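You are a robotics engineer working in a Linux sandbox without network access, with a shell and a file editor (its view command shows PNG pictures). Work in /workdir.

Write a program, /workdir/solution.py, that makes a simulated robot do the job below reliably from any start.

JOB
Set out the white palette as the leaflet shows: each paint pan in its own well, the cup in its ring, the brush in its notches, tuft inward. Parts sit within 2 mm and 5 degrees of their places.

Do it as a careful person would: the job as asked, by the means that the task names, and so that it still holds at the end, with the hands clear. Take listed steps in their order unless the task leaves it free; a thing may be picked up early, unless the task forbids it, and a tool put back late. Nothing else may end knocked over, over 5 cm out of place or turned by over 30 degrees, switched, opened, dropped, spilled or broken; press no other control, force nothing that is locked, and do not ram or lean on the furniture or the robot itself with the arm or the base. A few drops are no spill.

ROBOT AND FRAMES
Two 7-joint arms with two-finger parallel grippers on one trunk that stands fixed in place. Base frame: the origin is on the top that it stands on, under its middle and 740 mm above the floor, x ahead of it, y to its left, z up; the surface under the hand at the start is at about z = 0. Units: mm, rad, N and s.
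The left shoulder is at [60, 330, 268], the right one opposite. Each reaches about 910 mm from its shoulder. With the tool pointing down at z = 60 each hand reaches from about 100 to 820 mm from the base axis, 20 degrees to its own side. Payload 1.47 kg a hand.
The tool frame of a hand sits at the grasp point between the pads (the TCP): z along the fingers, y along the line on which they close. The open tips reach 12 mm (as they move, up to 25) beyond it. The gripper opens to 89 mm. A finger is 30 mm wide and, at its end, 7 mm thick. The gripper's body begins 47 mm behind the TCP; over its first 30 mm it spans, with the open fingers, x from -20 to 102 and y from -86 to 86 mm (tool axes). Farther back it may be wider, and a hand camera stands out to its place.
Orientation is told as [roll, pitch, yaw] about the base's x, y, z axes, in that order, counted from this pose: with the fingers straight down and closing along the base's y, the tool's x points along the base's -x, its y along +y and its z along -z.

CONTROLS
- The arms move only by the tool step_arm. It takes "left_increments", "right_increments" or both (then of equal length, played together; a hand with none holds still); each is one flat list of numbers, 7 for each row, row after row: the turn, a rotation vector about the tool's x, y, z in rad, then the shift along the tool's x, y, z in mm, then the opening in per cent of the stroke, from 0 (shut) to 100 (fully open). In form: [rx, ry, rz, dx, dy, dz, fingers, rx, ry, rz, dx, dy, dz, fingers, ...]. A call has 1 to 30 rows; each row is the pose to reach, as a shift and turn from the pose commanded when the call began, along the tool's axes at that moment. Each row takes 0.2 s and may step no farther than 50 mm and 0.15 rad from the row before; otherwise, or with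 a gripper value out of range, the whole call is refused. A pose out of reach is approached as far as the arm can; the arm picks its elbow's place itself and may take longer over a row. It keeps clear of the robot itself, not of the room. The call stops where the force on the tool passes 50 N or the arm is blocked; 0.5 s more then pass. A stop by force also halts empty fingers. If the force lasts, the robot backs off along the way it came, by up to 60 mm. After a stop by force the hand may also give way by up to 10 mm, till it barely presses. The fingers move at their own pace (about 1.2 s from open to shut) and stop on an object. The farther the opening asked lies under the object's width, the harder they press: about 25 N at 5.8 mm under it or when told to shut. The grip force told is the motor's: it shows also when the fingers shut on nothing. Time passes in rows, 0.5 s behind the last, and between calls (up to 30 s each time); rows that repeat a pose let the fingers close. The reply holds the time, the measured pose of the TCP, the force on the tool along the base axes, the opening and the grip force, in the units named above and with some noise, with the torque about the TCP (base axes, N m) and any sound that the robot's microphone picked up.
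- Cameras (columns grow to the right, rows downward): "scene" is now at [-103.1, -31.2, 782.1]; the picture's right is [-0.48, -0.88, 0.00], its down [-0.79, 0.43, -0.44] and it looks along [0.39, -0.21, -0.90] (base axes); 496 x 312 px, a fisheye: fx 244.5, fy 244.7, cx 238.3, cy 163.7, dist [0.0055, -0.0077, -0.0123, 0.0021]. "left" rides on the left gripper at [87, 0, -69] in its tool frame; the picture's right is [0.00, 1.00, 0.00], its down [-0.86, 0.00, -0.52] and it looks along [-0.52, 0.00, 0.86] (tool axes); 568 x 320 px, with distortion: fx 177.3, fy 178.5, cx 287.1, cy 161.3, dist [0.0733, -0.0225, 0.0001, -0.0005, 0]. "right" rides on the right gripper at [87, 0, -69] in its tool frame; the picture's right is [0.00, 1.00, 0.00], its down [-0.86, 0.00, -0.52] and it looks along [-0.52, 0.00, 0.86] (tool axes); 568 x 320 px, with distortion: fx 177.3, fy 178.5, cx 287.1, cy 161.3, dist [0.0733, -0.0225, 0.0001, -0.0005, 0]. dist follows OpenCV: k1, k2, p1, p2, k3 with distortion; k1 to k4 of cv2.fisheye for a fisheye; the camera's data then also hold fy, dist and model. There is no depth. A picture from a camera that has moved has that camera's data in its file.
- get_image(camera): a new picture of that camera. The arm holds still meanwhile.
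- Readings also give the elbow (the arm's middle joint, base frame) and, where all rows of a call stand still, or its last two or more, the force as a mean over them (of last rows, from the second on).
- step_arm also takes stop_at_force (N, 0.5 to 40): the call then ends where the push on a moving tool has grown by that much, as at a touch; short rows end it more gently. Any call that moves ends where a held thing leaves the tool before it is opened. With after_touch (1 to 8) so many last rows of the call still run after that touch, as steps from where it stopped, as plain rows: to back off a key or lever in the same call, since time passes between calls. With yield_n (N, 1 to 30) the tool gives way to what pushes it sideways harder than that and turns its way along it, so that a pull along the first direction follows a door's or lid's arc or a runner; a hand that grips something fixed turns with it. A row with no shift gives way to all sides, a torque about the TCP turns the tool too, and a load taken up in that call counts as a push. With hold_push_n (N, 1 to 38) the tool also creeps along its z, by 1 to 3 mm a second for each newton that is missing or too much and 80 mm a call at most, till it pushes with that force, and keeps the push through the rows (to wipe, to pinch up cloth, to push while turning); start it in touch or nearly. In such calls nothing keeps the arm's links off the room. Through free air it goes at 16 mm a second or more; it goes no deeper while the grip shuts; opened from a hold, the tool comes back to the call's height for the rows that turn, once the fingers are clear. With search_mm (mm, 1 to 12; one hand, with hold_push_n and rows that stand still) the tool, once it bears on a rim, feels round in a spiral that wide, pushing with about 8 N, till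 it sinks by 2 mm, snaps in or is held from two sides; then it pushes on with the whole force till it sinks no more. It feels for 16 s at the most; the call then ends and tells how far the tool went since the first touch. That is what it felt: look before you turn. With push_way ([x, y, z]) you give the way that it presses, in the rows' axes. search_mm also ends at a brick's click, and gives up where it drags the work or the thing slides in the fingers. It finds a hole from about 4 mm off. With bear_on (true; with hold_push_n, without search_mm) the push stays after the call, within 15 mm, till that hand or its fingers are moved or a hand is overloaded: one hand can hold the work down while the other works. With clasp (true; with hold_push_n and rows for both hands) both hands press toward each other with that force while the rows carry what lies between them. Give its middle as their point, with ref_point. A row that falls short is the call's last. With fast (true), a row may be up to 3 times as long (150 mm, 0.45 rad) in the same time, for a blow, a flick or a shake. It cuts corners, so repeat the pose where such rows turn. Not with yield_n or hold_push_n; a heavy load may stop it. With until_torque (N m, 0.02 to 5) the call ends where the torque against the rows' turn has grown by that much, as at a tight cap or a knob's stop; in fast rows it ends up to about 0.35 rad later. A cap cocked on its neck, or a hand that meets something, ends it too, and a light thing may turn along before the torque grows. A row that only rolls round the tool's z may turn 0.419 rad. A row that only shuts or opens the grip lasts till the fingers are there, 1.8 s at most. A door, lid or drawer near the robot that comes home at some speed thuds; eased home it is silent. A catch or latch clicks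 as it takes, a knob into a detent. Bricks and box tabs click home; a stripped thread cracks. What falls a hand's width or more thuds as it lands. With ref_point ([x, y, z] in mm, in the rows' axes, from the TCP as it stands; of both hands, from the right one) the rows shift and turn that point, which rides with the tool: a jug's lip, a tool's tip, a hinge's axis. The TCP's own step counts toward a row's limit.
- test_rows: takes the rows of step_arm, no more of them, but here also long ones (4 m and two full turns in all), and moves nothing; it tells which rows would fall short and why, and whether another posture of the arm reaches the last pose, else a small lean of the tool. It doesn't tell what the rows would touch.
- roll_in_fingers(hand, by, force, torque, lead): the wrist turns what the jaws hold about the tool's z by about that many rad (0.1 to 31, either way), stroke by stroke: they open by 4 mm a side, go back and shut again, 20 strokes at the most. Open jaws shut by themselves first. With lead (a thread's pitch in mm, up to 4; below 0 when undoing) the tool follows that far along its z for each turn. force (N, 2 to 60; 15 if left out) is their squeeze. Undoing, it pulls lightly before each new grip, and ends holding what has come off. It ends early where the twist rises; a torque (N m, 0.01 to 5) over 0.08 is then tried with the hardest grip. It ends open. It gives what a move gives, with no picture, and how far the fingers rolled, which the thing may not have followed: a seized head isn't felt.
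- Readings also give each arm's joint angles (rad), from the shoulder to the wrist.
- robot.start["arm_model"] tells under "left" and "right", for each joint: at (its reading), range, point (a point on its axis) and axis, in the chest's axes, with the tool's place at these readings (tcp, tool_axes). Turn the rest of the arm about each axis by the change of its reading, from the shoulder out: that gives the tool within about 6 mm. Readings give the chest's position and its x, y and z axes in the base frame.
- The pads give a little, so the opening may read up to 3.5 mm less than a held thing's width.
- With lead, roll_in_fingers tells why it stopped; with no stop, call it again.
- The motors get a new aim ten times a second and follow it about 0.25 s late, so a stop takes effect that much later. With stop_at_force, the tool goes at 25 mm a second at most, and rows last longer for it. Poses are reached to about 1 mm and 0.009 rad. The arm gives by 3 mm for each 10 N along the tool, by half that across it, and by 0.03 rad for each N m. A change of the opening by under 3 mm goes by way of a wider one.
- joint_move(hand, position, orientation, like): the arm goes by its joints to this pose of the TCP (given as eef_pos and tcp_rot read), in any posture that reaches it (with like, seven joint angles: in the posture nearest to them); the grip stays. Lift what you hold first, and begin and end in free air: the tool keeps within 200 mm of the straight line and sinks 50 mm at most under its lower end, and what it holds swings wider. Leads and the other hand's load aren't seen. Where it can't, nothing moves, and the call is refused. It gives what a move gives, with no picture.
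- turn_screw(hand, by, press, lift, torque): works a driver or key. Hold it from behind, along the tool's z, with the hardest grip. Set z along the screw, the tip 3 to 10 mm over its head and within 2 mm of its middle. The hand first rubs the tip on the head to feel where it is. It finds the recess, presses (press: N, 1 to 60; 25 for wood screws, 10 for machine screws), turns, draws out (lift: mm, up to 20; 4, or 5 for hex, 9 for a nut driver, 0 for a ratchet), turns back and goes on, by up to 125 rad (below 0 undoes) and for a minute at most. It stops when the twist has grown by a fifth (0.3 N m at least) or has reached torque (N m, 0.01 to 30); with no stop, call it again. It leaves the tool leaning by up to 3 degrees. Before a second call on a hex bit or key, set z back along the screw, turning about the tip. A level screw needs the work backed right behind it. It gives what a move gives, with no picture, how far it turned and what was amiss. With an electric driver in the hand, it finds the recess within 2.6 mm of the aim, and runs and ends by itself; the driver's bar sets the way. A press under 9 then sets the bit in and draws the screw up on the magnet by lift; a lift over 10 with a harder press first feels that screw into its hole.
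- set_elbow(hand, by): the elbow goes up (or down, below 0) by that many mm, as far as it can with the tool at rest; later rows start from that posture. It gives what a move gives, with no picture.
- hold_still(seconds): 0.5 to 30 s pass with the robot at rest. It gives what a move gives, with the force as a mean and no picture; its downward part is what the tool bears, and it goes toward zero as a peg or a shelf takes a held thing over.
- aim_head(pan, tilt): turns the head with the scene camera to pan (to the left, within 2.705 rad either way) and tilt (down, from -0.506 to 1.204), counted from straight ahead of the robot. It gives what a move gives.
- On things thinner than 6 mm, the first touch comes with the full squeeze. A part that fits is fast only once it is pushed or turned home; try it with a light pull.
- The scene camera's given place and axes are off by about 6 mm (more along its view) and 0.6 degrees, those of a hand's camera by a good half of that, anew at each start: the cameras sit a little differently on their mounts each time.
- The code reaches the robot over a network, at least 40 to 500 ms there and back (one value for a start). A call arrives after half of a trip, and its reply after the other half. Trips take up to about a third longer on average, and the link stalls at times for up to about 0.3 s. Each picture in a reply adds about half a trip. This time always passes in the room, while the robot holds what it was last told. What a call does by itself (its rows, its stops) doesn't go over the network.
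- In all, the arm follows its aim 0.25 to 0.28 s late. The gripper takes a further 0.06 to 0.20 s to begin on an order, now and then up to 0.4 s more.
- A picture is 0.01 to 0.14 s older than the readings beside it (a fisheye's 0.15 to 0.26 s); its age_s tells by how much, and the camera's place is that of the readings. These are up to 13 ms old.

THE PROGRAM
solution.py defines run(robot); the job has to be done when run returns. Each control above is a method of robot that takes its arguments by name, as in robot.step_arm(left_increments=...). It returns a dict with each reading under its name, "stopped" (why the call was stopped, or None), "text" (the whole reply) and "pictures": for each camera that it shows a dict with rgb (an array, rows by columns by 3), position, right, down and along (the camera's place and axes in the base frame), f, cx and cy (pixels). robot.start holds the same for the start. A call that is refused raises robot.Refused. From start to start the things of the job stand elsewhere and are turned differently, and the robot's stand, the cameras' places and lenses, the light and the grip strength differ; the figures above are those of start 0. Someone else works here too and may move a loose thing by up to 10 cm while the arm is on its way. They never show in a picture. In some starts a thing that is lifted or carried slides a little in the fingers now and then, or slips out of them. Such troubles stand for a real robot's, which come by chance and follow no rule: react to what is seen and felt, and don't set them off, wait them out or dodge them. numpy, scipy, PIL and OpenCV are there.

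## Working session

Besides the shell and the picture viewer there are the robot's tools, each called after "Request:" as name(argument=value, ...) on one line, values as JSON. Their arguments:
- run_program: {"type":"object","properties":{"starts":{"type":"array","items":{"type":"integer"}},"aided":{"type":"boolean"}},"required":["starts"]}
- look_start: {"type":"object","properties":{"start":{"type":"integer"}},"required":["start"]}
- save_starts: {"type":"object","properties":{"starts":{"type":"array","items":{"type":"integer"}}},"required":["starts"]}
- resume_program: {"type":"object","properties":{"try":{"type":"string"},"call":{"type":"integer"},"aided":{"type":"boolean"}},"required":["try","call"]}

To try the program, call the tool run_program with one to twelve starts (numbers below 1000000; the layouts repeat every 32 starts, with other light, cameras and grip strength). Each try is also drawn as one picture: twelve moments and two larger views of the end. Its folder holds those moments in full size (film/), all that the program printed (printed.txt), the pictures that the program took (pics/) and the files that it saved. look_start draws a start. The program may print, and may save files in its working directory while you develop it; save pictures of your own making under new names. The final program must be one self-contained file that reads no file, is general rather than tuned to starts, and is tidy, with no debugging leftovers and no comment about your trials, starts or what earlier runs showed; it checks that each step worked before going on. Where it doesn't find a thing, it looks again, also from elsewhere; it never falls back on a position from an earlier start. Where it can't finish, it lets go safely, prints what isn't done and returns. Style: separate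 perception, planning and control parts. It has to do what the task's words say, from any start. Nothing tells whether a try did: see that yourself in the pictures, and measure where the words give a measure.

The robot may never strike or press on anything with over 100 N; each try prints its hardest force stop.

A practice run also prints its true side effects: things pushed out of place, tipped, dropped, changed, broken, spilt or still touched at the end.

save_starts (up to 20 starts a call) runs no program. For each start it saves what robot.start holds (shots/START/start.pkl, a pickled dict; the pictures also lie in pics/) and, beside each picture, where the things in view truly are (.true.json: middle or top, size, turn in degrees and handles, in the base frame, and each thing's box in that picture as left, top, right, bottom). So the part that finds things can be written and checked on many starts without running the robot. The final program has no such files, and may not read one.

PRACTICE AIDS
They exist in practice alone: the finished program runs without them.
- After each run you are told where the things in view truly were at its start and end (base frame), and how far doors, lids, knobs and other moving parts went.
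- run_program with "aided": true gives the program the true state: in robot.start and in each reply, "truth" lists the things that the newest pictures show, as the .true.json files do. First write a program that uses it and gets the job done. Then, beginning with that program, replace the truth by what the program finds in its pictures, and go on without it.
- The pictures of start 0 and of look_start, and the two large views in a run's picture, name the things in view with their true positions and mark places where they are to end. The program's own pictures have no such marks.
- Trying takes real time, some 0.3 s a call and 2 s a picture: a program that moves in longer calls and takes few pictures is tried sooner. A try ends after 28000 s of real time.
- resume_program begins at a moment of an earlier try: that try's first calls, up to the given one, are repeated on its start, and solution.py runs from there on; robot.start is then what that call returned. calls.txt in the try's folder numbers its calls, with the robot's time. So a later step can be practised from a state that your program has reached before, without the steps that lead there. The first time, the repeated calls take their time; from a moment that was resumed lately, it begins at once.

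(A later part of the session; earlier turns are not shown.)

```bash
cd /workdir; cat src/p2*.py src/p3*.py
```

```text
# ---- The palette ---------------------------------------------------------------------

def palette_edges():
    """Points on the plate's outline, its wells' rims and the paints' borders, the way to their dark side, and names."""
    rectangles = [("outline", 0, 0, PLATE_TOP, PLATE_LENGTH, PLATE_WIDTH), ("well", *MIXING_WELL)]
    for name in PAINTS:
        x, y, z = PLACES[name][:3, 3]
        rectangles += [("well", x, y, PLATE_TOP, *WELL_SIZE), (name, x, y, z + PAN.top, *PAINT_SIZE)]
    points, normals, names = [], [], []
    for name, x, y, z, *size in rectangles:
        for axis, sign in itertools.product((0, 1), (-1, 1)):
            across, along = np.eye(3)[axis] * sign, np.eye(3)[1 - axis]
            for share in np.linspace(-0.5, 0.5, round(size[1 - axis] / 5) + 1)[1:-1]:
                points.append([x, y, z] + across * size[axis] / 2 + along * share * size[1 - axis])
                normals.append(across if name == "outline" else -across)
                names.append(name)
    return np.array(points), np.array(normals), np.array(names)


EDGE_POINTS, EDGE_NORMALS, EDGE_NAMES = palette_edges()
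ON_OUTLINE, ON_PAINT = EDGE_NAMES == "outline", np.isin(EDGE_NAMES, list(PAINTS))


@dataclass
class Edges:
    """The palette's edge points that a view should show, and the steps in brightness found for them."""
    chosen: np.ndarray      # indices of the points
    points: np.ndarray      # in the palette's frame
    pixels: np.ndarray      # of the steps
    across: np.ndarray      # their directions
    found: np.ndarray
    noise: np.ndarray       # in pixels

    def misses(self, view, frame, lens):
        return ((view.project(carry(frame, self.points), lens) - self.pixels) * self.across).sum(1)


@dataclass
class PaletteFit:
    pose: np.ndarray
    lens: np.ndarray
    holds: bool = False
    marks: int = 0          # number of points inside the outline that lie on an edge
    doubt: float = np.inf   # how far the edges leave the pose open, in mm


def find_edges(view, frame, lens, reach, scene):
    """Searches across the palette's edges for the step from bright to dark."""
    points, normals = carry(frame, EDGE_POINTS), EDGE_NORMALS @ frame[:3, :3].T
    pixels = view.project(points, lens)
    along = unit(view.project(points + 0.1 * np.cross([0, 0, 1], normals), lens) - pixels)
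    across = along @ [[0, 1], [-1, 0]]
    across *= np.sign(((view.project(points + 0.1 * normals, lens) - pixels) * across).sum(1, keepdims=True))
    side = ON_OUTLINE * ((view.project(points * [1, 1, 0], lens) - pixels) * across).sum(1)
    steps = np.arange(-reach - 2, reach + 2.01, 0.25)
    lines = pixels[:, None] + steps[:, None] * across[:, None]

    def is_clear(bodies):
        mask = (view.hidden | view.cover(bodies, 1)).astype(np.uint8)
        return ~ndimage.map_coordinates(mask, lines.T[::-1], order=0, cval=1).any(axis=0)

    standing, pans = scene.covering(view, frame)
    expected = np.where(ON_PAINT, np.isin(EDGE_NAMES, list(scene.seated)), is_clear(pans)) & is_clear(standing)
    steep = unit(view.origin - points)[:, 2] > np.where(ON_PAINT, 0.5, 0.35)
    chosen = np.flatnonzero(expected & steep & ((side < 2) | (side > reach + 2)))
    strips = lines[chosen, :, None] + np.array([[-1], [0], [1]]) * along[chosen, None, None]
    profiles = ndimage.map_coordinates(view.spline, strips.T[::-1], mode="nearest", prefilter=False).mean(axis=0).T
    fall = -4 * ndimage.gaussian_filter1d(profiles, 1.5, axis=1, order=1)
    peak = fall[:, 8:-8].argmax(axis=1) + 8
    before, top, after = (fall[np.arange(len(chosen)), peak + i] for i in (-1, 0, 1))
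    offsets = steps[peak] + 0.125 * (before - after) / (before - 2 * top + after - 1e-9)
    found = (top > np.where(ON_OUTLINE & (side < 2), 8, 2.5)[chosen]) & (top >= before) & (top >= after)
    # A side of the plate that shows only as a sliver blurs into one step with the top's edge.
    lowered = EDGE_POINTS - np.outer((side > 0) & (side < 2), [0, 0, PLATE_TOP / 2])
    return Edges(chosen, lowered[chosen], pixels[chosen] + offsets[:, None] * across[chosen], across[chosen],
                 found, np.where(ON_PAINT | (side > 0), 0.8, 0.3)[chosen])


def fit_palette(views, guess, scene, reaches=(3, 2, 1.5), free_lens=False):
    """Moves the palette's pose, and the views' common lens if it is free, until its edges match."""
    spread = np.r_[10, 10, 0.1, LENS_SPREAD if free_lens else []]
    x = np.r_[0, 0, 0, views[0].lens if free_lens else []]

    def state(x):
        return guess @ pose(x[0], x[1], 0, np.degrees(x[2])), x[3:] if free_lens else None

    def misses(x):
        return np.concatenate([edges.misses(view, *state(x)) for view, edges in zip(views, seen)])

    for reach in reaches:
        seen = [find_edges(view, *state(x), reach, scene) for view in views]
        found, noise = np.concatenate([(edges.found, edges.noise) for edges in seen], axis=1)
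        if found.sum() < 15:
            return PaletteFit(guess, views[0].lens)
        slopes = optimize.approx_fprime(x, misses, spread * 1e-3) * spread
        miss, step = misses(x), np.zeros(len(x))
        for _ in range(12):
            weights = found / (noise ** 2 + ((miss + slopes @ step) * 1.5 / reach) ** 2)
            normal = slopes.T @ (weights[:, None] * slopes) + np.eye(len(x))
            step = -np.linalg.solve(normal, slopes.T @ (weights * miss) + x / spread)
        x = x + step * spread
    fit = PaletteFit(*state(x), holds=True, doubt=10 * np.sqrt(np.diag(inv(normal))[:2].max()))
    for view, edges in zip(views, seen):
        hit = edges.found & (abs(edges.misses(view, *state(x))) < 0.6 + edges.noise)
        outer, inner = hit[ON_OUTLINE[edges.chosen]], hit[~ON_OUTLINE[edges.chosen]]
        fit.holds &= outer.sum() >= 0.65 * len(outer) - 1 and inner.sum() >= 0.5 * len(inner) - 1
        fit.marks += inner.sum()
    return fit


def suggest_palettes(view, grid):
    """Poses of white rectangles of the plate's size with table around them, the likeliest first."""
    def kernel(along, across):
        depth = np.minimum(PLATE_LENGTH / 2 - along, PLATE_WIDTH / 2 - across)
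        return np.tanh(depth / 3) * np.where(depth > 0, 0.3 + np.exp(-abs(depth) / 12), depth > -22)

    points = grid.at(PLATE_TOP)
    return best_matches(grid, view.sample(view.white, points) - view.sample(view.table, points), 180, kernel, 0.35)


# ---- The room and what lies in it ----------------------------------------------------

FAR = 80.0
DIRECTIONS = np.array([pose(yaw=yaw, pitch=-rise)[:3, 0] for rise in (-25, 0, 20, 45, 70)
                       for yaw in np.arange(0, 360, 22.5)] + [[0, 0, 1], [0, 0, -1]])


class Solid:
    """A convex obstacle, held as the planes that enclose it."""

    def __init__(self, corners, frame=np.eye(4)):
        corners = carry(frame, corners)
        self.normals = DIRECTIONS @ frame[:3, :3].T
        self.offsets = (corners @ self.normals.T).max(axis=0)
        self.low, self.high = corners.min(axis=0), corners.max(axis=0)


def gaps(solids, balls):
    """How far each sphere (x, y, z, radius) is from the nearest solid, up to FAR."""
    centres, radii = balls.reshape(-1, 4)[:, :3], balls.reshape(-1, 4)[:, 3]
    lows, highs = centres.T - radii - FAR, centres.T + radii + FAR
    result = np.full(len(radii), FAR)
    for solid in solids:
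        near = np.flatnonzero((lows < solid.high[:, None]).all(axis=0) & (highs > solid.low[:, None]).all(axis=0))
        outside = (centres[near] @ solid.normals.T - solid.offsets).max(axis=1)
        result[near] = np.minimum(result[near], outside - radii[near])
    return result.reshape(balls.shape[:-1])


TABLE = Solid(box(4000, 4000, -50, 0))
LOW_CLUTTER = Solid(box(4000, 4000, -50, 20))
HEAD_POST = [Solid(drum(48, 0, 25)), Solid(box(76, 56, 0, 290)), Solid(drum(90, 720, 880), pose(-120)),
             Solid(np.vstack([box(76, 56, 230, 290), box(60, 56, 720, 720, x=-120)]))]
LEAFLET_HEIGHT, LEAFLET_LEAN, LEAFLETS_BEYOND = 272.0, 96.0, 300.0


class Room:
    """The walls and the standing leaflets, judged by where the bare table has been seen."""

    def __init__(self):
        self.grid = Grid((-200, -1000), (950, 1400), 5)
        self.bare = np.zeros(self.grid.shape, bool)
        self.flat = np.zeros(self.grid.shape, bool)
        self.tall = self.back = self.left = self.solids = None

    def add(self, view):
        points = self.grid.at(0)
        table = cv2.morphologyEx(view.table.astype(np.uint8), cv2.MORPH_CLOSE, np.ones((2, 2)))
        table = cv2.erode(table, cv2.getStructuringElement(cv2.MORPH_ELLIPSE, (7, 7)))
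        self.bare |= (view.sample(table, points) > 0.99) & (unit(view.origin - points)[..., 2] > 0.45)
        self.rebuild()

    def rebuild(self):
        x, y = self.grid.xy[:, 0, 0], self.grid.xy[0, :, 1]
        table = ndimage.binary_opening(self.bare, np.ones((4, 4)))
        self.back, self.left = x[table.any(axis=1)].max() - 5, y[table.any(axis=0)].max() - 5
        unknown = ndimage.binary_opening(~(self.bare | self.flat), np.ones((15, 15)))
        self.tall = unknown & (x > LEAFLETS_BEYOND)[:, None]
        self.solids = [Solid(box(200, 4000, -50, 2000, x=self.back + 100)),
                       Solid(box(4000, 200, -50, 2000, y=self.left + 100))]
        fronts = x[self.tall.argmax(axis=0)].reshape(-1, 6).min(axis=1) - 5
        feet = ndimage.minimum_filter1d(np.where(y[::6] < self.left - 30, fronts, self.back), 3)
        for side, front, foot in zip(y[::6], fronts, feet):
            if side < self.left - 30 and front < self.back - 60:
                ridge = max(front, foot + LEAFLET_LEAN)
                step = LEAFLET_HEIGHT * np.clip((front - foot) / LEAFLET_LEAN, 0, 1)
                section = [(front, 0), (front, step), (ridge, LEAFLET_HEIGHT),
                           (self.back, LEAFLET_HEIGHT), (self.back, 0)]
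                self.solids.append(Solid([(a, side + b, z) for a, z in section for b in (-4, 29)]))

    def is_open(self, frame):
        """Whether a place lies on the table and clear of the leaflets."""
        inside = frame[0, 3] < self.back and frame[1, 3] < self.left
        return inside and not self.grid.read(self.tall, carry(frame, drum(20, 0))).all()


SAME_THING = 18.0   # sightings that lie nearer together show one part


@dataclass(eq=False)
class Thing:
    """A loose part."""
    kind: Kind
    pose: np.ndarray
    seen_from: float = np.inf                       # range of the view that gave the pose
    tones: list = field(default_factory=list)       # of a pan's paint, one for each sighting

    @property
    def body(self):
        return self.kind.body(self.pose)

    @property
    def tone(self):
        return np.median(self.tones, axis=0)


class Scene:
    """All that is known of the room, the palette and the parts."""

    def __init__(self):
        self.room = Room()
        self.palette = self.rest = None
        self.things = []
        self.seated = set()

    def place(self, name):
        return self.palette @ PLACES[name]

    def is_over_palette(self, frame):
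        if self.palette is None:
            return False
        offset = (inv(self.palette) @ frame)[:2, 3]
        return all(abs(offset) < np.array([PLATE_LENGTH, PLATE_WIDTH]) / 2)

    def is_brush_on_palette(self, thing):
        """Whether a thing is the brush, lying or leaning on the palette, where it was measured from several sides."""
        return thing.kind is BRUSH and (self.is_over_palette(thing.pose) or tilt_of(thing.pose) > 3)

    def is_on_rest(self, thing):
        is_raised = thing.kind is BRUSH and thing.pose[2, 3] > 10 and not self.is_brush_on_palette(thing)
        return is_raised and (self.rest is None or apart(self.rest, thing.pose) < 50)

    def move(self, thing, frame):
        thing.pose = frame
        if self.is_on_rest(thing):
            self.rest = frame

    def bodies(self, kind, frame):
        """The known bodies that may hide a part of this kind that is seen at a pose."""
        bodies = [thing.body for thing in self.things
                  if thing.kind is not kind or apart(thing.pose, frame) > SAME_THING]
        bodies += [KINDS[name].body(self.place(name)) for name in self.seated if kind is not BRUSH]
        return bodies + ([] if kind is BRUSH or self.rest is None else [carry(self.rest, REST_BODY)])

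    def solids(self, without=None):
        """The low obstacles: the palette, the parts and the brush's rest."""
        solids = [Solid(thing.kind.shape, thing.pose) for thing in self.things if thing is not without]
        if self.rest is not None and not (without and self.is_on_rest(without)):
            solids.append(Solid(REST_BODY, self.rest))
        if self.palette is not None:
            solids += [Solid(body, self.palette) for body in PALETTE_BODY]
            solids += [Solid(KINDS[name].shape, self.place(name)) for name in self.seated]
        return solids

    def covering(self, view, frame):
        """The bodies that may hide edges of the palette, were it at this pose; the seated pans apart."""
        seated = {name: KINDS[name].body(frame @ PLACES[name]) for name in self.seated}
        standing = [carry(frame, body) for body in PALETTE_BODY[1:]] + [thing.body for thing in self.things]
        return (standing + view.load + [body for name, body in seated.items() if name not in PAINTS],
                [body for name, body in seated.items() if name in PAINTS])

    def move_palette(self, frame):
        for thing in self.things:
            if self.is_over_palette(thing.pose):
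                thing.pose = frame @ inv(self.palette) @ thing.pose
        self.palette = frame
        self.room.flat |= self.room.grid.footprint(carry(frame, PALETTE_BODY[0]), 10)
        self.room.rebuild()

    def find_palette(self, view, free_lens=False):
        """Looks for the palette all over a view."""
        guesses = [guess for guess in suggest_palettes(view, view.surroundings(450, 4))
                   if guess[0, 3] < self.room.back - 180 and guess[1, 3] < self.room.left - 60]
        fits = [fit_palette([view], guess @ pose(yaw=yaw), self, (8, 6, 4, 3, 2, 1.5), free_lens)
                for guess in guesses[:4] for yaw in (0, 180)]
        fits = [fit for fit in fits if fit.holds and fit.marks > 15 and fit.doubt < (9 if free_lens else 1)]
        if fits:
            self.move_palette(max(fits, key=lambda fit: fit.marks).pose)
        return bool(fits)

    def follow_palette(self, view):
        """Takes the palette's pose from a calibrated view, if the view gives it."""
        if view.shows(carry(self.palette, EDGE_POINTS)).mean() < 0.2:
            return
        fit = fit_palette([view], self.palette, self)
        if not fit.holds and self.find_palette(view):
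            fit = fit_palette([view], self.palette, self)
        if fit.holds and fit.marks > 8 and fit.doubt < 0.35:
            self.move_palette(fit.pose)
            view.palette = fit.pose

    def sightings(self, kind, view, on_palette):
        """Fits of the parts of a kind that a view shows on the table or on the palette, the best first."""
        height = PLATE_TOP + kind.lying if on_palette else REST_HEIGHT if kind is BRUSH else 0
        fits = [self.fit_loose(kind, view, guess) for guess in SUGGEST[kind](view, view.surroundings(340, 2), height)
                if self.is_over_palette(guess) == on_palette and self.is_worth_fitting(kind, guess, view)]
        return sorted((fit for fit in fits if self.is_real(kind, fit, view)), key=lambda fit: -fit.score)

    def fit_loose(self, kind, view, guess, spread=ON_SURFACE):
        return fit_part(kind, [view], guess, spread, masked=self.bodies(kind, guess) + view.load)

    def is_real(self, kind, fit, view):
        """Whether a fit shows a part; dull colours abound, so a pan on the table must have table around it."""
        if fit and kind in TOPPLED_PANS:
            return seam_contrast(kind, view, fit.pose[None, :3, 3], yaw_of(fit.pose))[0] > 0.5
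        on_palette = bool(fit) and self.is_over_palette(fit.pose)
        if on_palette and kind is BRUSH:
            return is_handle(fit)
        if not is_convincing(kind, fit, [view] * on_palette):
            return False
        if on_palette or kind is not PAN:
            return True
        body, width = kind.body(fit.pose), max(1, round(530 / view.range_to(fit.pose)))
        known = self.bodies(kind, fit.pose) + view.load + [carry(self.palette, PALETTE_BODY[0])]
        ring = view.cover([body], 2 + 2 * width) & ~(view.cover([body], 1 + width) | view.hidden | view.cover(known, 2))
        is_dull = nearest_paint(fit.tone) in ("beige", "brown", "grey", "black")
        return view.table[ring].sum() >= (0.82 if is_dull else 0.5) * ring.sum()

    def find_parts(self, view):
        """Drops the things that a view shows to be gone, and notes those that it shows on the table."""
        self.things = [thing for thing in self.things if not self.is_gone(thing, view)]
        for kind in (CUP, BRUSH, PAN):
            for fit in self.sightings(kind, view, False)[:None if kind is PAN else 1]:
                self.note(kind, fit, view)

    def find_on_palette(self, name, view):
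        """The pose in the palette's frame at which a view shows a part lying on the palette, or None."""
        fits = self.sightings(KINDS[name], view, True)
        frames = [inv(self.palette) @ fit.pose for fit in fits if could_be(name, fit)]
        return next((frame for frame in frames if self.can_lie_at(name, frame)), None)

    def fixtures(self):
        """All known bodies that stand on the table or on the plate."""
        return self.bodies(None, self.palette) + [carry(self.palette, body) for body in PALETTE_BODY[1:]]

    def likeliest_toppled(self, views, around, reach):
        """Score, pose and kind of the toppled pan that views show best near a pose."""
        places = Grid(around[:2, 3] - reach, around[:2, 3] + reach, 2).at(0).reshape(-1, 3)
        places[:, 2] = [(PLATE_TOP - 1) * self.is_over_palette(pose(*place)) for place in places]
        places = places[gaps([Solid(body) for body in self.fixtures()], np.c_[places, np.zeros(len(places))]) > 4]
        suggestions = [(*suggest_toppled(kind, views, places), kind) for kind in TOPPLED_PANS if len(places)]
        return max(suggestions, key=lambda suggestion: suggestion[0], default=(0, None, None))

    def white_boxes(self, view):
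        """Places on the table where a single view seems to show a toppled pan."""
        grid = view.surroundings(340, 2)
        plate = grid.footprint(carry(self.palette, PALETTE_BODY[0]), 6)
        white = (view.sample(view.white, grid.at(PLATE_TOP)) > 0.5) & ~plate
        places = [pose(*centre) for centre, _, length, _ in blobs(grid, white, 120) if length < 50]
        return [place for place in places if self.is_worth_fitting(PAN_UPTURNED, place, view)
                and view.table_share(carry(place, drum(32, 0))) > 0.4
                and self.likeliest_toppled([view], place, 16)[0] > 0.85]

    def find_toppled_pan(self, name, views, around):
        """Notes a pan under this name if views from several sides show one that has fallen over near a pose."""
        score, guess, kind = self.likeliest_toppled(views, around, 48)
        fit = score > 0.76 and fit_part(kind, views, guess, AT_ANY_HEIGHT, masked=self.fixtures(), rough=False)
        debug('toppled', score, kind and TOPPLED_PANS.index(kind), kind and guess[:3, 3], fit and (fit.pose[:3, 3], yaw_of(fit.pose), fit.colours.round().tolist()))
        if fit and fit.colours[-1].min() > 140 and np.ptp(fit.colours[-1]) < 30:
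            height = np.clip(fit.pose[2, 3], PLATE_TOP - PAN.sink, PLATE_TOP) * self.is_over_palette(guess)
            frame = paint_ahead(kind, views, raised(fit.pose, height - fit.pose[2, 3]))
            self.things.append(Thing(kind, frame, 0, [tone(np.array(PAINTS[name]))]))

    def find_toppled_cup(self, views, around):
        """Notes the cup if views from several sides show it fallen over near a pose; it may have seemed upright."""
        height = PLATE_TOP * self.is_over_palette(around)
        places = Grid(around[:2, 3] - 40, around[:2, 3] + 40, 4).at(height).reshape(-1, 3)
        kind, fit = fit_toppled_cup(views, places, AT_ANY_HEIGHT if height else ON_SURFACE)
        if is_convincing(kind, fit):
            self.things = [thing for thing in self.things if thing.kind.upright is not CUP]
            frame = mouth_ahead(views, fit.pose) if kind is CUP_ON_SIDE else fit.pose
            self.things.append(Thing(kind, frame, 0, [fit.tone]))

    def blue_lumps(self, view):
        return [place for place in suggest_blue_lumps(view, view.surroundings(260, 2)) if self.room.is_open(place)]

    @staticmethod
    def is_gone(thing, view):
        points = carry(thing.pose, box(16, 6, thing.kind.top / 2, thing.kind.top))
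        return view.range_to(thing.pose) < 520 and view.table_share(points) > 0.9

    def is_worth_fitting(self, kind, guess, view):
        top = carry(guess, [0, 0, kind.top])
        if view.range_to(guess) > 520 or unit(view.origin - top)[2] < 0.45 or not self.room.is_open(guess):
            return False
        if not view.shows(kind.body(guess)).mean() > 0.7:
            return False
        if not self.is_over_palette(guess) and view.table_share(carry(guess, drum(40, 0))) < 0.2:
            return False
        return kind is BRUSH or not view.sample(view.cover(self.bodies(kind, guess) + view.load), top[None, None])[0, 0]

    def note(self, kind, fit, view):
        """Merges a sighting with the thing that is known there."""
        known = [thing for thing in self.things if thing.kind is kind and apart(thing.pose, fit.pose) <= SAME_THING]
        thing = known[0] if known else Thing(kind, fit.pose)
        self.things = [other for other in self.things if other not in known] + [thing]
        if view.range_to(fit.pose) < max(1.2 * thing.seen_from, 260) and not self.is_brush_on_palette(thing):
            self.move(thing, turned_like(kind, fit.pose, thing.pose))
            thing.seen_from = view.range_to(fit.pose)
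        thing.tones.append(fit.tone)
        self.room.flat |= self.room.grid.footprint(thing.body, 10)

    def confirms(self, thing, fit, view):
        """Whether a fit in a close view shows a known thing; the handle alone, or a pan's own colour, will do."""
        if fit and thing.kind is BRUSH:
            return is_handle(fit)
        if thing.kind is not PAN or fit is None:
            return self.is_real(thing.kind, fit, view)
        change = norm(fit.tone - thing.tone)
        if self.is_real(PAN, fit, view):
            return change < 0.6 or nearest_paint(fit.tone) == nearest_paint(thing.tone)
        return change < 0.3 and fit.score > 0.75 and not self.is_over_palette(fit.pose)

    def measure(self, thing, view):
        """Takes a thing's pose from a close view; if the view doesn't show it, the thing is forgotten."""
        fit = self.fit_loose(thing.kind, view, thing.pose)
        is_exact = self.is_brush_on_palette(thing)
        if fit and thing.kind is BRUSH and not is_exact:
            free = self.fit_loose(BRUSH, view, fit.pose, AT_ANY_HEIGHT) or fit
            height = min((BRUSH.lying, REST_HEIGHT), key=lambda height: abs(height - free.pose[2, 3]))
            fit = self.fit_loose(BRUSH, view, raised(free.pose, height - free.pose[2, 3]))
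        if not self.confirms(thing, fit, view):
            self.things.remove(thing)
            return False
        if not (is_exact and is_near(thing.pose, fit.pose, 4, 4)):
            self.move(thing, fit.pose)
        return True

    def fit_on_palette(self, name, views, guess, spread):
        """Fits a part in the palette's frame; None if the views don't show it there."""
        kind, views = KINDS[name], [view.seen_in(view.palette) for view in views]
        is_loose = guess is not PLACES[name]
        if kind is BRUSH and is_loose:
            fits = [fit_part(kind, views, start, AT_ANY_SLOPE) for start in (guess, guess @ END_FOR_END)]
            fit = max((fit for fit in fits if is_convincing(kind, fit)), key=lambda fit: fit.score, default=None)
        else:
            others = [KINDS[other].body(PLACES[other]) for other in self.seated - {name}]
            fit = fit_part(kind, views, guess, spread, masked=others, rough=kind is BRUSH or is_loose)
        debug('fit', name, len(views), fit and ((inv(PLACES[name]) @ fit.pose)[:3, 3], np.array(difference(PLACES[name], fit.pose)), float(round(fit.score, 2)), bool(is_convincing(kind, fit, views)), fit.colours.round().astype(int).tolist()))
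        return fit if is_convincing(kind, fit, views) and self.can_lie_at(name, fit.pose) else None

    def can_lie_at(self, name, frame):
        """Whether a part at a pose in the palette's frame would neither float nor be sunk in anything."""
        others = [Solid(KINDS[other].shape, PLACES[other]) for other in self.seated - {name}]
        core = carry(frame, np.vstack([box(15, 26, 4, 8), box(15, 0, 4, 8)]))
        is_free = name not in PAINTS or gaps(others, np.c_[core, np.zeros(len(core))]).min() > 0
        return is_free and 7 < frame[2, 3] - KINDS[name].lying < (52 if name == "brush" else 36)

    @staticmethod
    def is_in_place(name, fit):
        kind, place = KINDS[name], PLACES[name]
        if not (fit and could_be(name, fit)):
            return False
        x, y, height = abs(fit.pose - place)[:3, 3]
        _, angle = difference(place, turned_like(kind, fit.pose, place))
        return height < 3.2 and all(np.less((x, y, angle), kind.leeway))

    def note_on_palette(self, name, fit):
        """Notes a part that lies on the palette as loose, even if it seems to have dropped into its place."""
        kind = KINDS[name]
        frame = raised(fit.pose, max(PLATE_TOP - PAN.sink - fit.pose[2, 3], 0))
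        if self.is_in_place(name, fit):
            frame = turned_like(kind, PLACES[name], fit.pose)
        self.things.append(Thing(kind, self.palette @ frame, 0, [fit.tone]))

    def unseat(self, name, frame):
        """Notes a pan as lying loose at a pose in the palette's frame."""
        self.seated.remove(name)
        self.things.append(Thing(PAN, self.palette @ frame, 0, [tone(np.array(PAINTS[name]))]))

    def judge(self, name, views):
        """Measures a seated part in views from several sides; if it is out of place, it counts as loose again."""
        fit = self.fit_on_palette(name, views, PLACES[name], AT_ANY_HEIGHT)
        if not self.is_in_place(name, fit):
            self.seated.remove(name)
            if fit:
                self.note_on_palette(name, fit)

    def pick_up(self, thing):
        """Forgets a thing that has been taken, and with it the sightings that fit no part."""
        named = self.named().values()
        self.things = [other for other in self.things if other in named and other is not thing]

    def named(self):
        """The loose things by name; each paint goes to one pan at most."""
        names = [name for name in PAINTS if name not in self.seated]
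        pans = [thing for thing in self.things if thing.kind.upright is PAN]
        result = {}
        if names and pans:
            seen = [paint_distances(pan.tone) for pan in pans]
            distances = np.array([[column[name] for column in seen] for name in names])
            costs = np.minimum(distances, 0.45) + [0.04 / len(pan.tones) for pan in pans]
            result = {names[i]: pans[j] for i, j in zip(*optimize.linear_sum_assignment(costs))
                      if distances[i, j] < min(0.45, distances[:, j].min() + 0.12)}
        for name in ("cup", "brush"):
            fitting = [thing for thing in self.things if thing.kind.upright is KINDS[name]]
            if fitting and name not in self.seated:
                result[name] = max(fitting, key=lambda thing: len(thing.tones))
        return result
```

```bash
cd /workdir; cat src/p4*.py
```

```text
# ======================================================================================
# Planning
# ======================================================================================

SWIVELS = (0.0, 0.45, 0.9, -0.45, -0.9)
LEANS = (0, 12, -12, 25, -25, 35, -32, 45, 55, 62)
SHIFTS = (0, 3, 6)      # by which the fingers may stay back from a part's middle where there is little room
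ROUGH_LEANS = (-28, -20, -12, 0, 15, 25, 35, 45, 55, 62, 70)
ROLLING_LEANS = (60, 65, -25, -30)
ROLLING_TIPS = {PAN: (2.5, 2.5), CUP: (7, -4)}  # their height before a roll, and their reach under the part after it
HOVER = 55.0            # height of the hand over a grip while it travels and looks
SAFE_GAP = 18.0         # that a travelling arm keeps from all things
APPROACH_PLAY = 14.0    # how much wider than a part the fingers are when they come
RELEASE_PLAY = 6.0      # and when they leave
STRADDLES = (68, 88)    # openings with which they reach past the curve of an arm's foot
FOOT = drum(70, 0, 150)
FOOT_ZONE = np.vstack([drum(75, 0, 150), drum(71, 0, 150) + [15, 0, 0]])    # the robot keeps its fingers out of it
FOOT_MARGIN = 17.0      # and the gripper's body this far from the foot; only the camera may come nearer


def finger_balls(opening):
    """Spheres that cover the fingers, in the tool's frame."""
    inner, tip = opening / 2, tip_depth(opening)
    balls = [(x, inner + 3.5, tip - back, 3.8) for x in (-12, -4, 4, 12) for back in (3.5, 12)]
    balls += [(x, inner + 6, tip - back, 7) for x in (-9, 0, 9) for back in (24, 38)]
    return np.vstack([balls, np.array(balls) * [1, -1, 1, 1]])


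def gripper_balls(opening):
    """Spheres that cover the knuckles, the gripper's body and the camera."""
    return np.array([(0, side * y, z, radius) for side in (-1, 1)
                     for y, z, radius in [(opening / 2 + 14, -36, 17), (opening / 4 + 32, -62, 24), (20, -105, 40)]]
                    + [(87, 0, -72, 22), (55, 0, -100, 18)])


def carry_balls(frames, balls):
    """Spheres moved by each of several frames."""
    centres = balls[:, :3] @ frames[:, :3, :3].transpose(0, 2, 1) + frames[:, None, :3, 3]
    return np.dstack([centres, np.broadcast_to(balls[:, 3], centres.shape[:2])])


def fingertips(tools, opening):
    """The two corners of the fingers' ends for each of several tool poses."""
    return carry_balls(tools, np.array([(x, 0, tip_depth(opening), 0) for x in (-15, 15)]))[..., :3]


def finger_gaps(solids, tools, opening):
    """How far the fingers keep from some solids, for each of several tool poses."""
    return gaps(solids, carry_balls(tools, finger_balls(opening))).min(axis=1)


def ball_gaps(balls, others):
    """The least distance between two sets of spheres, for each posture."""
    distances = norm(balls[..., :, None, :3] - others[..., None, :, :3], axis=-1)
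    return (distances - balls[..., :, None, 3] - others[..., None, :, 3]).min(axis=(-1, -2))


class Arm:
    """Kinematics and shape of one arm; its methods take many postures at once."""

    def __init__(self, hand, start):
        model = start["arm_model"][hand]
        chest, tool = np.eye(4), np.eye(4)
        chest[:3, :3], chest[:3, 3] = np.transpose(start["chest axes"]), start["chest position"]
        tool[:3, :3], tool[:3, 3] = np.transpose(model["tool_axes"]), model["tcp"]
        self.side = 1 if hand == "left" else -1
        self.at, self.range = np.array(model["at"]), np.array(model["range"])
        self.points, self.axes = carry(chest, model["point"]), unit(np.array(model["axis"])) @ chest[:3, :3].T
        self.tool = chest @ tool
        self.base = self.points[0] * [1, 1, 0]
        self.link_of, self.shape = self.model_balls()

    def model_balls(self):
        """Spheres that cover the links in the model's posture, and the link of each."""
        _, shoulder, upper_end, elbow, wrist, _, flange = self.points
        across_shoulder, across_elbow, across_wrist = self.axes[[1, 3, 5]] * self.side
        upper, down = unit(upper_end - shoulder), self.tool[:3, 2]
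        fore = self.axes[4] * np.sign(self.axes[4] @ (wrist - elbow))
        links = [[(self.base + [0, 0, z], 55) for z in (40, 85, 130, 175, 220)],
                 [(shoulder + 5 * across_shoulder, 62)],
                 [(shoulder - 62 * across_shoulder, 58), (shoulder + 70 * upper - 45 * across_shoulder, 55),
                  (shoulder + 140 * upper, 55), (shoulder + 210 * upper, 50)],
                 [(elbow, 55)],
                 [(elbow + 55 * across_elbow, 50), (wrist - 282 * fore + 35 * across_elbow, 48),
                  (wrist - 222 * fore, 48)],
                 [(wrist - 162 * fore, 46), (wrist - 102 * fore, 44), (wrist - 45 * fore - 20 * across_wrist, 38),
                  (wrist - 35 * across_wrist, 42)],
                 [(wrist + 30 * across_wrist, 42), *[(flange - back * down, 45) for back in (95, 45, 0)]]]
        return (np.array([index for index, link in enumerate(links) for _ in link]),
                np.array([(*centre, radius) for link in links for centre, radius in link]))

    def motions(self, joints):
        """How each link has moved from the model's posture: postures x 8 x 4 x 4."""
        turns = Rotation.from_rotvec(((joints - self.at)[..., None] * self.axes).reshape(-1, 3)).as_matrix()
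        motions = np.tile(np.eye(4), (len(joints), 8, 1, 1))
        motions[:, 1:, :3, :3] = turns.reshape(-1, 7, 3, 3)
        motions[:, 1:, :3, 3] = self.points - np.einsum("njab,jb->nja", motions[:, 1:, :3, :3], self.points)
        for link in range(2, 8):
            motions[:, link] = motions[:, link - 1] @ motions[:, link]
        return motions

    def tools(self, joints):
        return self.motions(joints)[:, 7] @ self.tool

    def balls(self, joints, opening):
        """Spheres on the links, then on the gripper without its fingers."""
        motions = self.motions(joints)
        centres = np.c_[self.shape[:, :3], np.ones(len(self.shape))]
        links = np.einsum("nmab,mb->nma", motions[:, self.link_of, :3], centres)
        links = np.dstack([links, np.broadcast_to(self.shape[:, 3], links.shape[:2])])
        return np.hstack([links, carry_balls(motions[:, 7] @ self.tool, gripper_balls(opening))])

    def own_gaps(self, balls):
        """How far wrist and gripper keep from the arm's column and upper part."""
        return ball_gaps(balls[:, np.searchsorted(self.link_of, 6):], balls[:, :np.searchsorted(self.link_of, 3)])

    def refine(self, tools, joints, rounds=14):
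        """Postures near the given ones, with the third joint kept, for some tool poses; and which reach them."""
        joints = np.array(joints, float)
        for _ in range(rounds):
            motions = self.motions(joints)
            reached = motions[:, 7] @ self.tool
            axes = np.einsum("njab,jb->nja", motions[:, :7, :3, :3], self.axes)
            points = np.einsum("njab,jb->nja", motions[:, :7, :3, :3], self.points) + motions[:, :7, :3, 3]
            slopes = np.dstack([np.cross(axes, reached[:, None, :3, 3] - points), 200 * axes])
            slopes[:, 2] = 0
            turn = Rotation.from_matrix(tools[:, :3, :3] @ reached[:, :3, :3].transpose(0, 2, 1)).as_rotvec()
            error = np.hstack([tools[:, :3, 3] - reached[:, :3, 3], 200 * turn])
            damped = slopes.transpose(0, 2, 1) @ slopes + 30 * np.eye(6)
            step = (slopes @ np.linalg.solve(damped, error[..., None]))[..., 0]
            joints += step / np.maximum(1, abs(step).max(axis=1, keepdims=True) / 0.5)
        joints[:, 6] = (joints[:, 6] + np.pi) % (2 * np.pi) - np.pi
        return joints, (norm(error, axis=1) < 1) & (self.slack(joints) > 0.07) & (joints[:, 3] > 0.65)

    def slack(self, joints):
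        return np.minimum(joints - self.range[:, 0], self.range[:, 1] - joints).min(axis=1)

    def postures(self, tools):
        """For each tool pose a posture at each swivel of the elbow, and whether it reaches the pose."""
        wrists = tools[:, :3, 3] - 247 * tools[:, :3, 2] - self.base
        azimuths = np.arctan2(wrists[:, 1], wrists[:, 0])
        yaws = np.arctan2(tools[:, 0, 1], -tools[:, 1, 1])
        seeds = np.tile([0, 0.1, 0, 2.2, 0, 0.85, 0.0], (len(tools), 1))
        seeds[:, 0], seeds[:, 6] = -self.side * azimuths, -self.side * (azimuths - yaws)
        found = {0.0: self.refine(tools, seeds)}
        for swivel in SWIVELS[1:]:
            step = np.sign(swivel) * SWIVELS[1]
            found[swivel] = self.refine(tools, found[swivel - step][0] + [-step, 0, step, 0, 0, 0, 0], 9)
        return tuple(np.stack(values, axis=1) for values in zip(*found.values()))

    def over_table(self, radius, azimuth, height):
        """An upright tool pose about the arm's base with the wrist in the middle of its range."""
        return pose(*self.base, azimuth) @ pose(radius, 0, height, 180) @ TOOL_DOWN


@dataclass
class Stance:
    """A pose of a tool with the posture that holds it."""
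    hand: str
    tool: np.ndarray
    joints: np.ndarray
    cost: float = 0.0


@dataclass
class Grip:
    """A way to hold a part, and the stances above where it is taken and where it is put."""
    width: float
    opening: float          # of the fingers as they come
    hold: np.ndarray        # the tool's pose in the part's frame
    take: Stance
    put: Stance = None

    @property
    def cost(self):
        return self.take.cost + self.put.cost


def corner_ahead(lean):
    """How far from a part's middle the lowest corner of leaning fingers lies in a plain grip."""
    return np.interp(abs(lean), [0, 12, 25, 45, 55], [15, 8, 3.4, 0, -1])


def holding(kind, yaw, width, lean, tips, shift=0.0):
    """The tool's pose in a part's frame, with the lowest corner of the fingers at the height tips."""
    tool = pose(yaw=yaw, pitch=lean) @ TOOL_DOWN
    downhill = np.sign(lean)
    corner = carry(tool, [-15 * downhill, 0, tip_depth(width)])
    ahead = downhill * corner_ahead(lean) + (downhill or 1) * shift
    tool[:3, 3] = carry(pose(kind.grip_x, 0, tips - 0.7 * abs(downhill), yaw), [ahead, 0, 0]) - corner
    return tool


def pinched_area(kind, hold, width):
    """How much of a part's side lies between the pads."""
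    corners = cv2.convexHull(carry(inv(hold), kind.shape)[:, [0, 2]].astype(np.float32))
    pad = np.array([(-15, -10), (15, -10), (15, tip_depth(width)), (-15, tip_depth(width))], np.float32)
    return cv2.intersectConvexConvex(corners, pad)[0]


def pinches_corners(kind, hold, width):
    """Whether the pads meet the corners of a part that lies askew; a pad's edge would squeeze it out."""
    x, y, z = carry(inv(hold), kind.shape).T
    between = (abs(x) < 13) & (z < tip_depth(width) - 2)
    return all((between & (side * y > width / 2 - 0.6)).any() for side in (-1, 1))


def rolling(kind, hold):
    """A toppled part's frame in the one that it has once the side from which the hand came is up."""
    return kind.roll @ pose(yaw=180 * (hold[0, 2] > 0))


def leaning_cost(lean):
    return max(lean / 12, -lean / 8)


def square_holds(kind, tips, shift=0.0):
    """Width, hold and cost of the grips that leave no doubt how a part lies in the fingers."""
    return [(width, pose(yaw=turn) @ holding(kind, yaw, width, lean, tips, shift), leaning_cost(lean) + shift / 2)
            for yaw, width in kind.grips for lean in LEANS for turn in kind.alike]


@functools.cache
def rough_holds(kind):
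    """The same for grips that only serve to fetch a part out of a corner: high, off its middle or askew."""
    holds = []
    for yaw in range(0, 360, 180 if kind is BRUSH else 15):
        width = kind.grips[0][1] if kind in (BRUSH, CUP) else np.ptp(carry(pose(yaw=-yaw), kind.shape)[:, 1]).round()
        askew = abs(np.sin(np.radians(2 * yaw))) * (kind is not CUP)
        shifts = (-60, -45, -30, -15, 15, 30, 45, 60) if kind is BRUSH else (-4, 0, 4, 8, 11, 14)
        for lean, shift, tips in itertools.product(ROUGH_LEANS, shifts, np.arange(3, kind.lying + kind.top - 3, 3.5)):
            hold = holding(kind, yaw, width, lean, tips - kind.lying, shift)
            area = pinched_area(kind, hold, width)
            if area > 25 and (askew < 0.1 or pinches_corners(kind, hold, width)):
                holds.append((width, hold, leaning_cost(lean) + 3 * askew + 3 * abs(shift) / max(shifts) + 60 / area))
    return holds


def touching(tool, point):
    """A tool's pose shifted so that the lowest part of its shut fingertips rests on a point."""
    tips = fingertips(tool[None], 0)[0]
    height = tips[:, 2].min()
    return pose(*(point - [*tips[tips[:, 2] < height + 2, :2].mean(axis=0), height])) @ tool


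def looking(target, distance, yaw, elevation):
    """The tool's pose at which its camera looks at a point."""
    tool = pose(yaw=yaw, pitch=elevation - 90 + CAMERA_SLANT) @ TOOL_DOWN
    sight = np.array([-np.sin(np.radians(CAMERA_SLANT)), 0, np.cos(np.radians(CAMERA_SLANT))])
    tool[:3, 3] = target - carry(tool, CAMERA_MOUNT + distance * sight)
    return tool


def crowding(gap, least, scale):
    """The cost of a gap: endless below the least one, and fading beyond it."""
    return np.where(gap < least, np.inf, 4 * np.exp(-np.maximum(gap - least, 0) / scale))


class Planner:
    """Chooses hands, grips, postures and routes that keep clear of all that is known."""

    def __init__(self, start, scene):
        self.scene = scene
        self.arms = {hand: Arm(hand, start) for hand in HANDS}
        self.feet = [Solid(FOOT + arm.base) for arm in self.arms.values()]
        self.foot_zones = [Solid(FOOT_ZONE + arm.base) for arm in self.arms.values()]
        self.failed = []    # (hand, tool pose) that the robot could not take up
        self.random = np.random.default_rng(0)

    @staticmethod
    def other(hand):
        return HANDS[1 - HANDS.index(hand)]

    def arm_gaps(self, hand, balls, low):
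        """How far an arm's moving spheres keep from the room, the low obstacles and the arm itself."""
        arm = self.arms[hand]
        moving = balls[:, np.searchsorted(arm.link_of, 2):]
        fixed = gaps(self.scene.room.solids + HEAD_POST + [TABLE] + low, moving).min(axis=1)
        return np.minimum(fixed, arm.own_gaps(balls))

    def rests(self, hand):
        """Stances in which a hand can wait, high over the table."""
        arm = self.arms[hand]
        tools = np.array([arm.over_table(radius, azimuth * arm.side, 370)
                          for azimuth in (0, 35, 70, 105, -30) for radius in (300, 200)])
        joints, valid = arm.postures(tools)
        pairs = np.argwhere(valid & (np.abs(SWIVELS) != SWIVELS[1]))
        clear = self.arm_gaps(hand, arm.balls(joints[tuple(pairs.T)], STROKE), [])
        return [Stance(hand, tools[i], joints[i, j], 0.05 * i + abs(SWIVELS[j]) + float(crowding(gap, 0, 20)))
                for (i, j), gap in zip(pairs, clear) if gap >= min(30, clear.max())]

    def stances(self, hand, tools, opening, lift=0.0, without=None, floor=0.0):
        """For each tool pose the best stance, lift above it; its cost is endless if there is none.
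< truncated lines 294-301 >
... floor + 1]
        tool_costs = crowding(finger_gaps(near_fingers, tools, opening), 0.5, 2.5)
        body = carry_balls(tools, gripper_balls(opening))
        body_gaps = np.c_[gaps(low + self.scene.room.solids + [TABLE], body),
                          gaps(self.feet, body[:, :-2]) - FOOT_MARGIN]
        tool_costs[body_gaps.min(axis=1) < 5] = np.inf
        for i in np.flatnonzero(np.isfinite(tool_costs)):
            if any(failed == hand and is_near(raised(tools[i], lift), tool, 8, 8) for failed, tool in self.failed):
                tool_costs[i] = np.inf
        free = np.isfinite(tool_costs)
        joints, costs = np.zeros((len(tools), len(SWIVELS), 7)), np.full((len(tools), len(SWIVELS)), np.inf)
        valid = np.zeros(costs.shape, bool)
        if free.any():
            joints[free], valid[free] = arm.postures(tools[free])
        rows, columns = np.nonzero(valid)
        if len(rows):
            below = joints[rows, columns]
            above, reached = arm.refine(raised(tools[rows], lift), below, 6)
            waiting = other.balls(np.array([rest.joints for rest in self.rests(self.other(hand))]), STROKE)
            balls = [arm.balls(postures, opening) for postures in (below, above)]
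            gap = np.minimum(*[self.arm_gaps(hand, spheres, low) for spheres in balls])
            between = np.max([ball_gaps(balls[0][:, -14:], spheres[:12]) for spheres in waiting], axis=0)
            costs[rows, columns] = (crowding(gap, 5, 12) + crowding(between, 5, 22)
                                    + crowding(arm.slack(below), 0, 0.08)
                                    + crowding(np.maximum(below[:, 5], 0), 0, 0.1) + crowding(below[:, 3], 0.6, 0.15)
                                    + np.where(reached & (abs(above - below).max(axis=1) < 0.8), 0, np.inf))
            joints[rows, columns] = above
        costs += tool_costs[:, None] + 0.6 * np.abs(SWIVELS)
        return [Stance(hand, raised(tool, lift), joints[i, j], costs[i, j])
                for i, (tool, j) in enumerate(zip(tools, costs.argmin(axis=1)))]

    def viewpoints(self, hand, target, distances, elevations, opening=STROKE):
        """The stances from which a hand's camera looks at a point, the easiest first."""
        tools = np.array([looking(target, distance, yaw, elevation) for distance in distances
                          for elevation in elevations for yaw in range(0, 360, 30)])
        stances = self.stances(hand, tools[tools[:, 2, 3] > 95], opening)
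        return sorted((stance for stance in stances if stance.cost < 3), key=lambda stance: stance.cost)

    @staticmethod
    def effort(stance, joints):
        return 0.15 * norm(stance.joints - joints)

    @staticmethod
    def most_different(stances, visited):
        """The stance that is least like those visited, if one is unlike them all."""
        def novelty(stance):
            differences = [difference(stance.tool, other.tool) for other in visited]
            return min((distance / 3 + angle for distance, angle in differences), default=100)

        fresh = [stance for stance in stances if novelty(stance) > 30]
        return max(fresh, key=lambda stance: novelty(stance) - 25 * stance.cost, default=None)

    def surface_under(self, frame):
        return PLATE_TOP if self.scene.is_over_palette(frame) else 0.0

    def takes(self, thing, hands, holds, straddles=()):
        """The grips with which a thing can be taken in one of the given holds, the easiest first."""
        room, floor, grips = self.scene.room, self.surface_under(thing.pose), []
        widths = sorted({width for width, _, _ in holds})
        for hand, width, straddle in itertools.product(hands, widths, (0, *straddles)):
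            opening = max(width + (RELEASE_PLAY if floor else APPROACH_PLAY), straddle)
            chosen, costs = map(np.array, zip(*[(hold, cost) for across, hold, cost in holds if across == width]))
            tools = thing.pose @ chosen
            if not floor and thing.kind is not BRUSH:
                costs += 1 - room.grid.read(room.bare, carry_balls(tools, finger_balls(opening + 8))).mean(axis=1)
            costs[finger_gaps(self.feet, tools, width) < 0] = np.inf
            costs[fingertips(tools, width)[..., 2].min(axis=1) < floor + 0.5] = np.inf
            for stance, hold, cost in zip(self.stances(hand, tools, opening, HOVER, thing, floor), chosen, costs):
                stance.cost += cost + straddle / 60
                grips += [Grip(width, opening, hold, stance)] if stance.cost < np.inf else []
        return sorted(grips, key=lambda grip: grip.take.cost)

    def square_takes(self, thing, hands, tips, shift=0.0):
        tips = max(tips, self.surface_under(thing.pose) + 1.5 - thing.pose[2, 3])
        return self.takes(thing, hands, square_holds(thing.kind, tips, shift))

    def put(self, start, kind, goal, hold, width, without=None):
        """The best stance over a goal, from a stance in which a hand holds a part in a given way."""
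        tools = np.array([goal @ pose(yaw=yaw) @ hold for yaw in kind.alike])
        stances = self.stances(start.hand, tools, width + RELEASE_PLAY, HOVER, without, self.surface_under(goal))
        return min(stances, key=lambda stance: stance.cost + self.effort(stance, start.joints))

    def complete(self, grips, thing, goal):
        """Of the grips that take a thing, the one that best brings it to a goal; None if none does."""
        best, least, tried = None, np.inf, set()
        for grip in grips:
            way = (grip.take.hand, grip.width, round(grip.hold[2, 0], 2),
                   round(yaw_of(grip.hold)) % (360 // len(thing.kind.alike)))
            if grip.take.cost < least and way not in tried:
                tried.add(way)
                put = self.put(grip.take, thing.kind, goal, grip.hold, grip.width, thing)
                if grip.take.cost + put.cost < least:
                    best = replace(grip, put=put)
                    least = best.cost
        return best

    def grip(self, thing, goal, hands):
        """The best way to bring a thing to its place in one go, or to roll it if it has toppled; None for none."""
        if thing.kind is not BRUSH and self.scene.is_over_palette(thing.pose):
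            return None     # it may lie tilted there, and has to be set on the table first
        if thing.kind.rolled:
            return self.roll(thing)
        tips = max(thing.kind.tips, PLATE_TOP + 1.5 - goal[2, 3])
        grips = (self.complete(self.square_takes(thing, hands, tips, shift), thing, goal) for shift in SHIFTS)
        return next(filter(None, grips), None)

    def rolling_takes(self, thing):
        """The grips on a toppled thing that leave the fingers clear of the table after a quarter turn."""
        kind, holds = thing.kind, []
        width, back = kind.grips[0][1], kind.shape[:, 0].min()
        tips, beyond = ROLLING_TIPS[kind.upright]
        tips = max(tips, self.surface_under(thing.pose) + 1.5 - thing.pose[2, 3])
        for lean, side in itertools.product(ROLLING_LEANS, (0, 180) if kind.rolled.rolled else (0,)):
            shift = back + 30 * np.cos(np.radians(lean)) - beyond - corner_ahead(lean)
            holds.append((width, holding(kind, side + 180 * (lean < 0), width, lean, tips, shift), leaning_cost(lean)))
        return self.takes(thing, HANDS, holds)

    def roll(self, thing):
        """The best way to set a toppled thing down on the table again after a quarter turn, or None."""
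        kind, grips = thing.kind, self.rolling_takes(thing)
        for spot in self.free_spots(kind.rolled, thing.pose)[:40] if grips else []:
            for grip in grips[:4]:
                hold = rolling(kind, grip.hold) @ grip.hold
                put = self.put(grip.take, kind.rolled, spot, hold, grip.width, thing)
                if put.cost < 4 and (not kind.rolled.rolled or self.rolling_takes(Thing(kind.rolled, spot))):
                    return replace(grip, put=put)
        return None

    def free_spots(self, kind, near):
        """Poses on the bare table with room around them, those near a point first."""
        room, grid = self.scene.room, Grid((140, -500), (460, 900), 40)
        points = grid.at(0).reshape(-1, 3)
        space = np.minimum(room.grid.read(ndimage.distance_transform_edt(room.bare) * room.grid.cell, points),
                           gaps(self.scene.solids(), np.c_[points, np.zeros(len(points))]))
        for arm in self.arms.values():
            space[norm(points - arm.base, axis=1) < 240] = 0
        points, space = points[space > 35], space[space > 35]
        order = np.argsort(norm(points[:, :2] - near[:2, 3], axis=1) - 5 * space)
        spots = [pose(*points[i, :2], kind.lying, yaw_of(near) + turn) for i in order[:12]
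                 for turn in {PAN: (0, 60, -60), CUP: (0,)}.get(kind, range(0, 360, 45))]
        solids = self.scene.solids() + room.solids
        return [spot for spot in spots if room.grid.read(room.bare, kind.body(spot)).all()
                and gaps(solids, carry_balls(spot[None], kind.balls)).min() > 10]

    def relay(self, thing, goal, hands):
        """A grip that brings a thing to a spot from which one of the hands can bring it to the goal."""
        kind = thing.kind
        grips = (self.square_takes(thing, HANDS, max(kind.tips, 1.5 - kind.lying))
                 or self.takes(thing, HANDS, rough_holds(kind), STRADDLES))
        spots = self.free_spots(kind, thing.pose)[:12] + self.free_spots(kind, goal)[:24] if grips else []
        ways = (self.grip(Thing(kind, spot), goal, hands) and self.complete(grips, thing, spot) for spot in spots)
        return min(itertools.islice(filter(None, ways), 6), default=None,
                   key=lambda way: way.cost + 3 * self.effort(way.put, way.take.joints))

    def clearance(self, hand, joints, opening, load, others):
        """For postures of a travelling arm, the gap to all things, the other arm's spheres included."""
        arm = self.arms[hand]
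        low = self.scene.solids() + self.foot_zones
        balls = arm.balls(joints, opening)
        ends = carry_balls(arm.tools(joints), np.vstack([finger_balls(opening)[::2], load]))
        return np.min([self.arm_gaps(hand, balls, low), ball_gaps(np.hstack([balls, ends]), others) - 10,
                       ball_gaps(ends, balls[:, :np.searchsorted(arm.link_of, 3)]),
                       gaps(self.scene.room.solids + HEAD_POST + low + [LOW_CLUTTER], ends).min(axis=1)], axis=0)

    def route(self, hand, start, goal, opening, load, others):
        """Postures to pass on the way from one to another; None if there is no free way."""
        arm, ends = self.arms[hand], np.array([start, goal])
        end_gaps = self.clearance(hand, ends, opening, load, others)

        def shortfalls(postures):
            """How much postures lack of a safe gap; only near its ends may the way be as tight as they are."""
            wanted = np.minimum((end_gaps - 2 + 20 * cdist(postures, ends, "chebyshev")).min(axis=1), SAFE_GAP)
            gap = self.clearance(hand, postures, opening, load, others)
            return np.where(gap < np.minimum(wanted - 3, 7), np.inf, np.maximum(wanted - gap, 0))

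        def worst_shortfalls(legs):
            ways = [np.linspace(a, b, 3 + int(abs(b - a).max() / 0.15 + abs(b - a)[:4].max() / 0.07)) for a, b in legs]
            return np.maximum.reduceat(shortfalls(np.vstack(ways)), np.cumsum([0] + [len(way) for way in ways[:-1]]))

        def best_way(nodes):
            heights = arm.tools(nodes)[:, 2, 3]
            lengths = np.triu(0.3 + cdist(nodes, nodes) + np.maximum.outer(heights, heights) / 150, 1)
            legs = np.argwhere(lengths)
            lengths[tuple(legs.T)] += worst_shortfalls(nodes[legs]) ** 2
            totals, previous = dijkstra(lengths, directed=False, indices=0, return_predecessors=True)
            way = [1]
            while totals[1] < np.inf and previous[way[0]]:
                way.insert(0, previous[way[0]])
            return list(nodes[way]) if totals[1] < np.inf else None

        if not worst_shortfalls([ends])[0]:
            return [goal]
        for scatter in (0, 8, 14):
            nodes = [start, goal]
            for end in ends:
                for postures, count in [(self.stopovers(arm, end), 7), (self.detours(arm, end, 12 * scatter), scatter)]:
                    nodes += list(postures[shortfalls(postures) < 3][:count]) if len(postures) else []
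            if way := best_way(np.array(nodes)):
                return way
        return None

    @staticmethod
    def shifted(arm, joints, shifts, swivels=0.0):
        """Postures near a given one that hold the tool shifted, but turned the same."""
        tools = np.tile(arm.tools(joints[None]), (len(shifts), 1, 1))
        tools[:, :3, 3] += shifts
        postures, valid = arm.refine(tools, joints + np.outer(swivels * np.ones(len(shifts)), [-1, 0, 1, 0, 0, 0, 0]))
        return postures[valid & (abs(postures - joints)[:, 6] < 2)]

    def outward(self, tool):
        """A step away from the nearer of the arms' feet."""
        return 40 * unit(min(((tool[:3, 3] - arm.base) * [1, 1, 0] for arm in self.arms.values()), key=norm))

    def way_up(self, tool, opening):
        """The poses by which a tool leaves with a part: straight up, or first away from a foot that is in the way."""
        if finger_gaps(self.foot_zones, tool[None], opening)[0] > 0:
            return [raised(tool, HOVER)]
        return [pose(*self.outward(tool)) @ raised(tool, height) for height in (5, HOVER)]

    def backed_off(self, hand, joints, opening):
        """A posture with the hand farther from an arm's foot if it is close to one, or else the same."""
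        arm = self.arms[hand]
        tool = arm.tools(joints[None])
        balls = carry_balls(tool, np.vstack([finger_balls(opening), gripper_balls(opening)]))
        if gaps(self.foot_zones, balls).min() < 24:
            return next(iter(self.shifted(arm, joints, [self.outward(tool[0])])), joints)
        return joints

    def stopovers(self, arm, joints):
        """Postures higher up, and nearer to the middle of the arm's reach."""
        position = arm.tools(joints[None])[0, :3, 3]
        outward = (position - arm.base) * [1, 1, 0]
        shifts = [unit(outward) * radius - outward + [0, 0, rise]
                  for radius in (norm(outward), 310) for rise in (30, 110, max(370 - position[2], 0))]
        folded = [joints[0] + joints[2], -0.6, 0, 2.15, 0, 1.6, joints[6]]
        return np.vstack([self.shifted(arm, joints, shifts), folded])

    def detours(self, arm, joints, count):
        """Postures scattered above and around a given one."""
        if not count:
            return []
        shifts = self.random.uniform([-120, -250, 0], [300, 250, 200], (count, 3))
        shifts *= self.random.uniform(0.2, 1, (count, 1))
        return self.shifted(arm, joints, shifts, self.random.normal(0, 0.4, count))
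```

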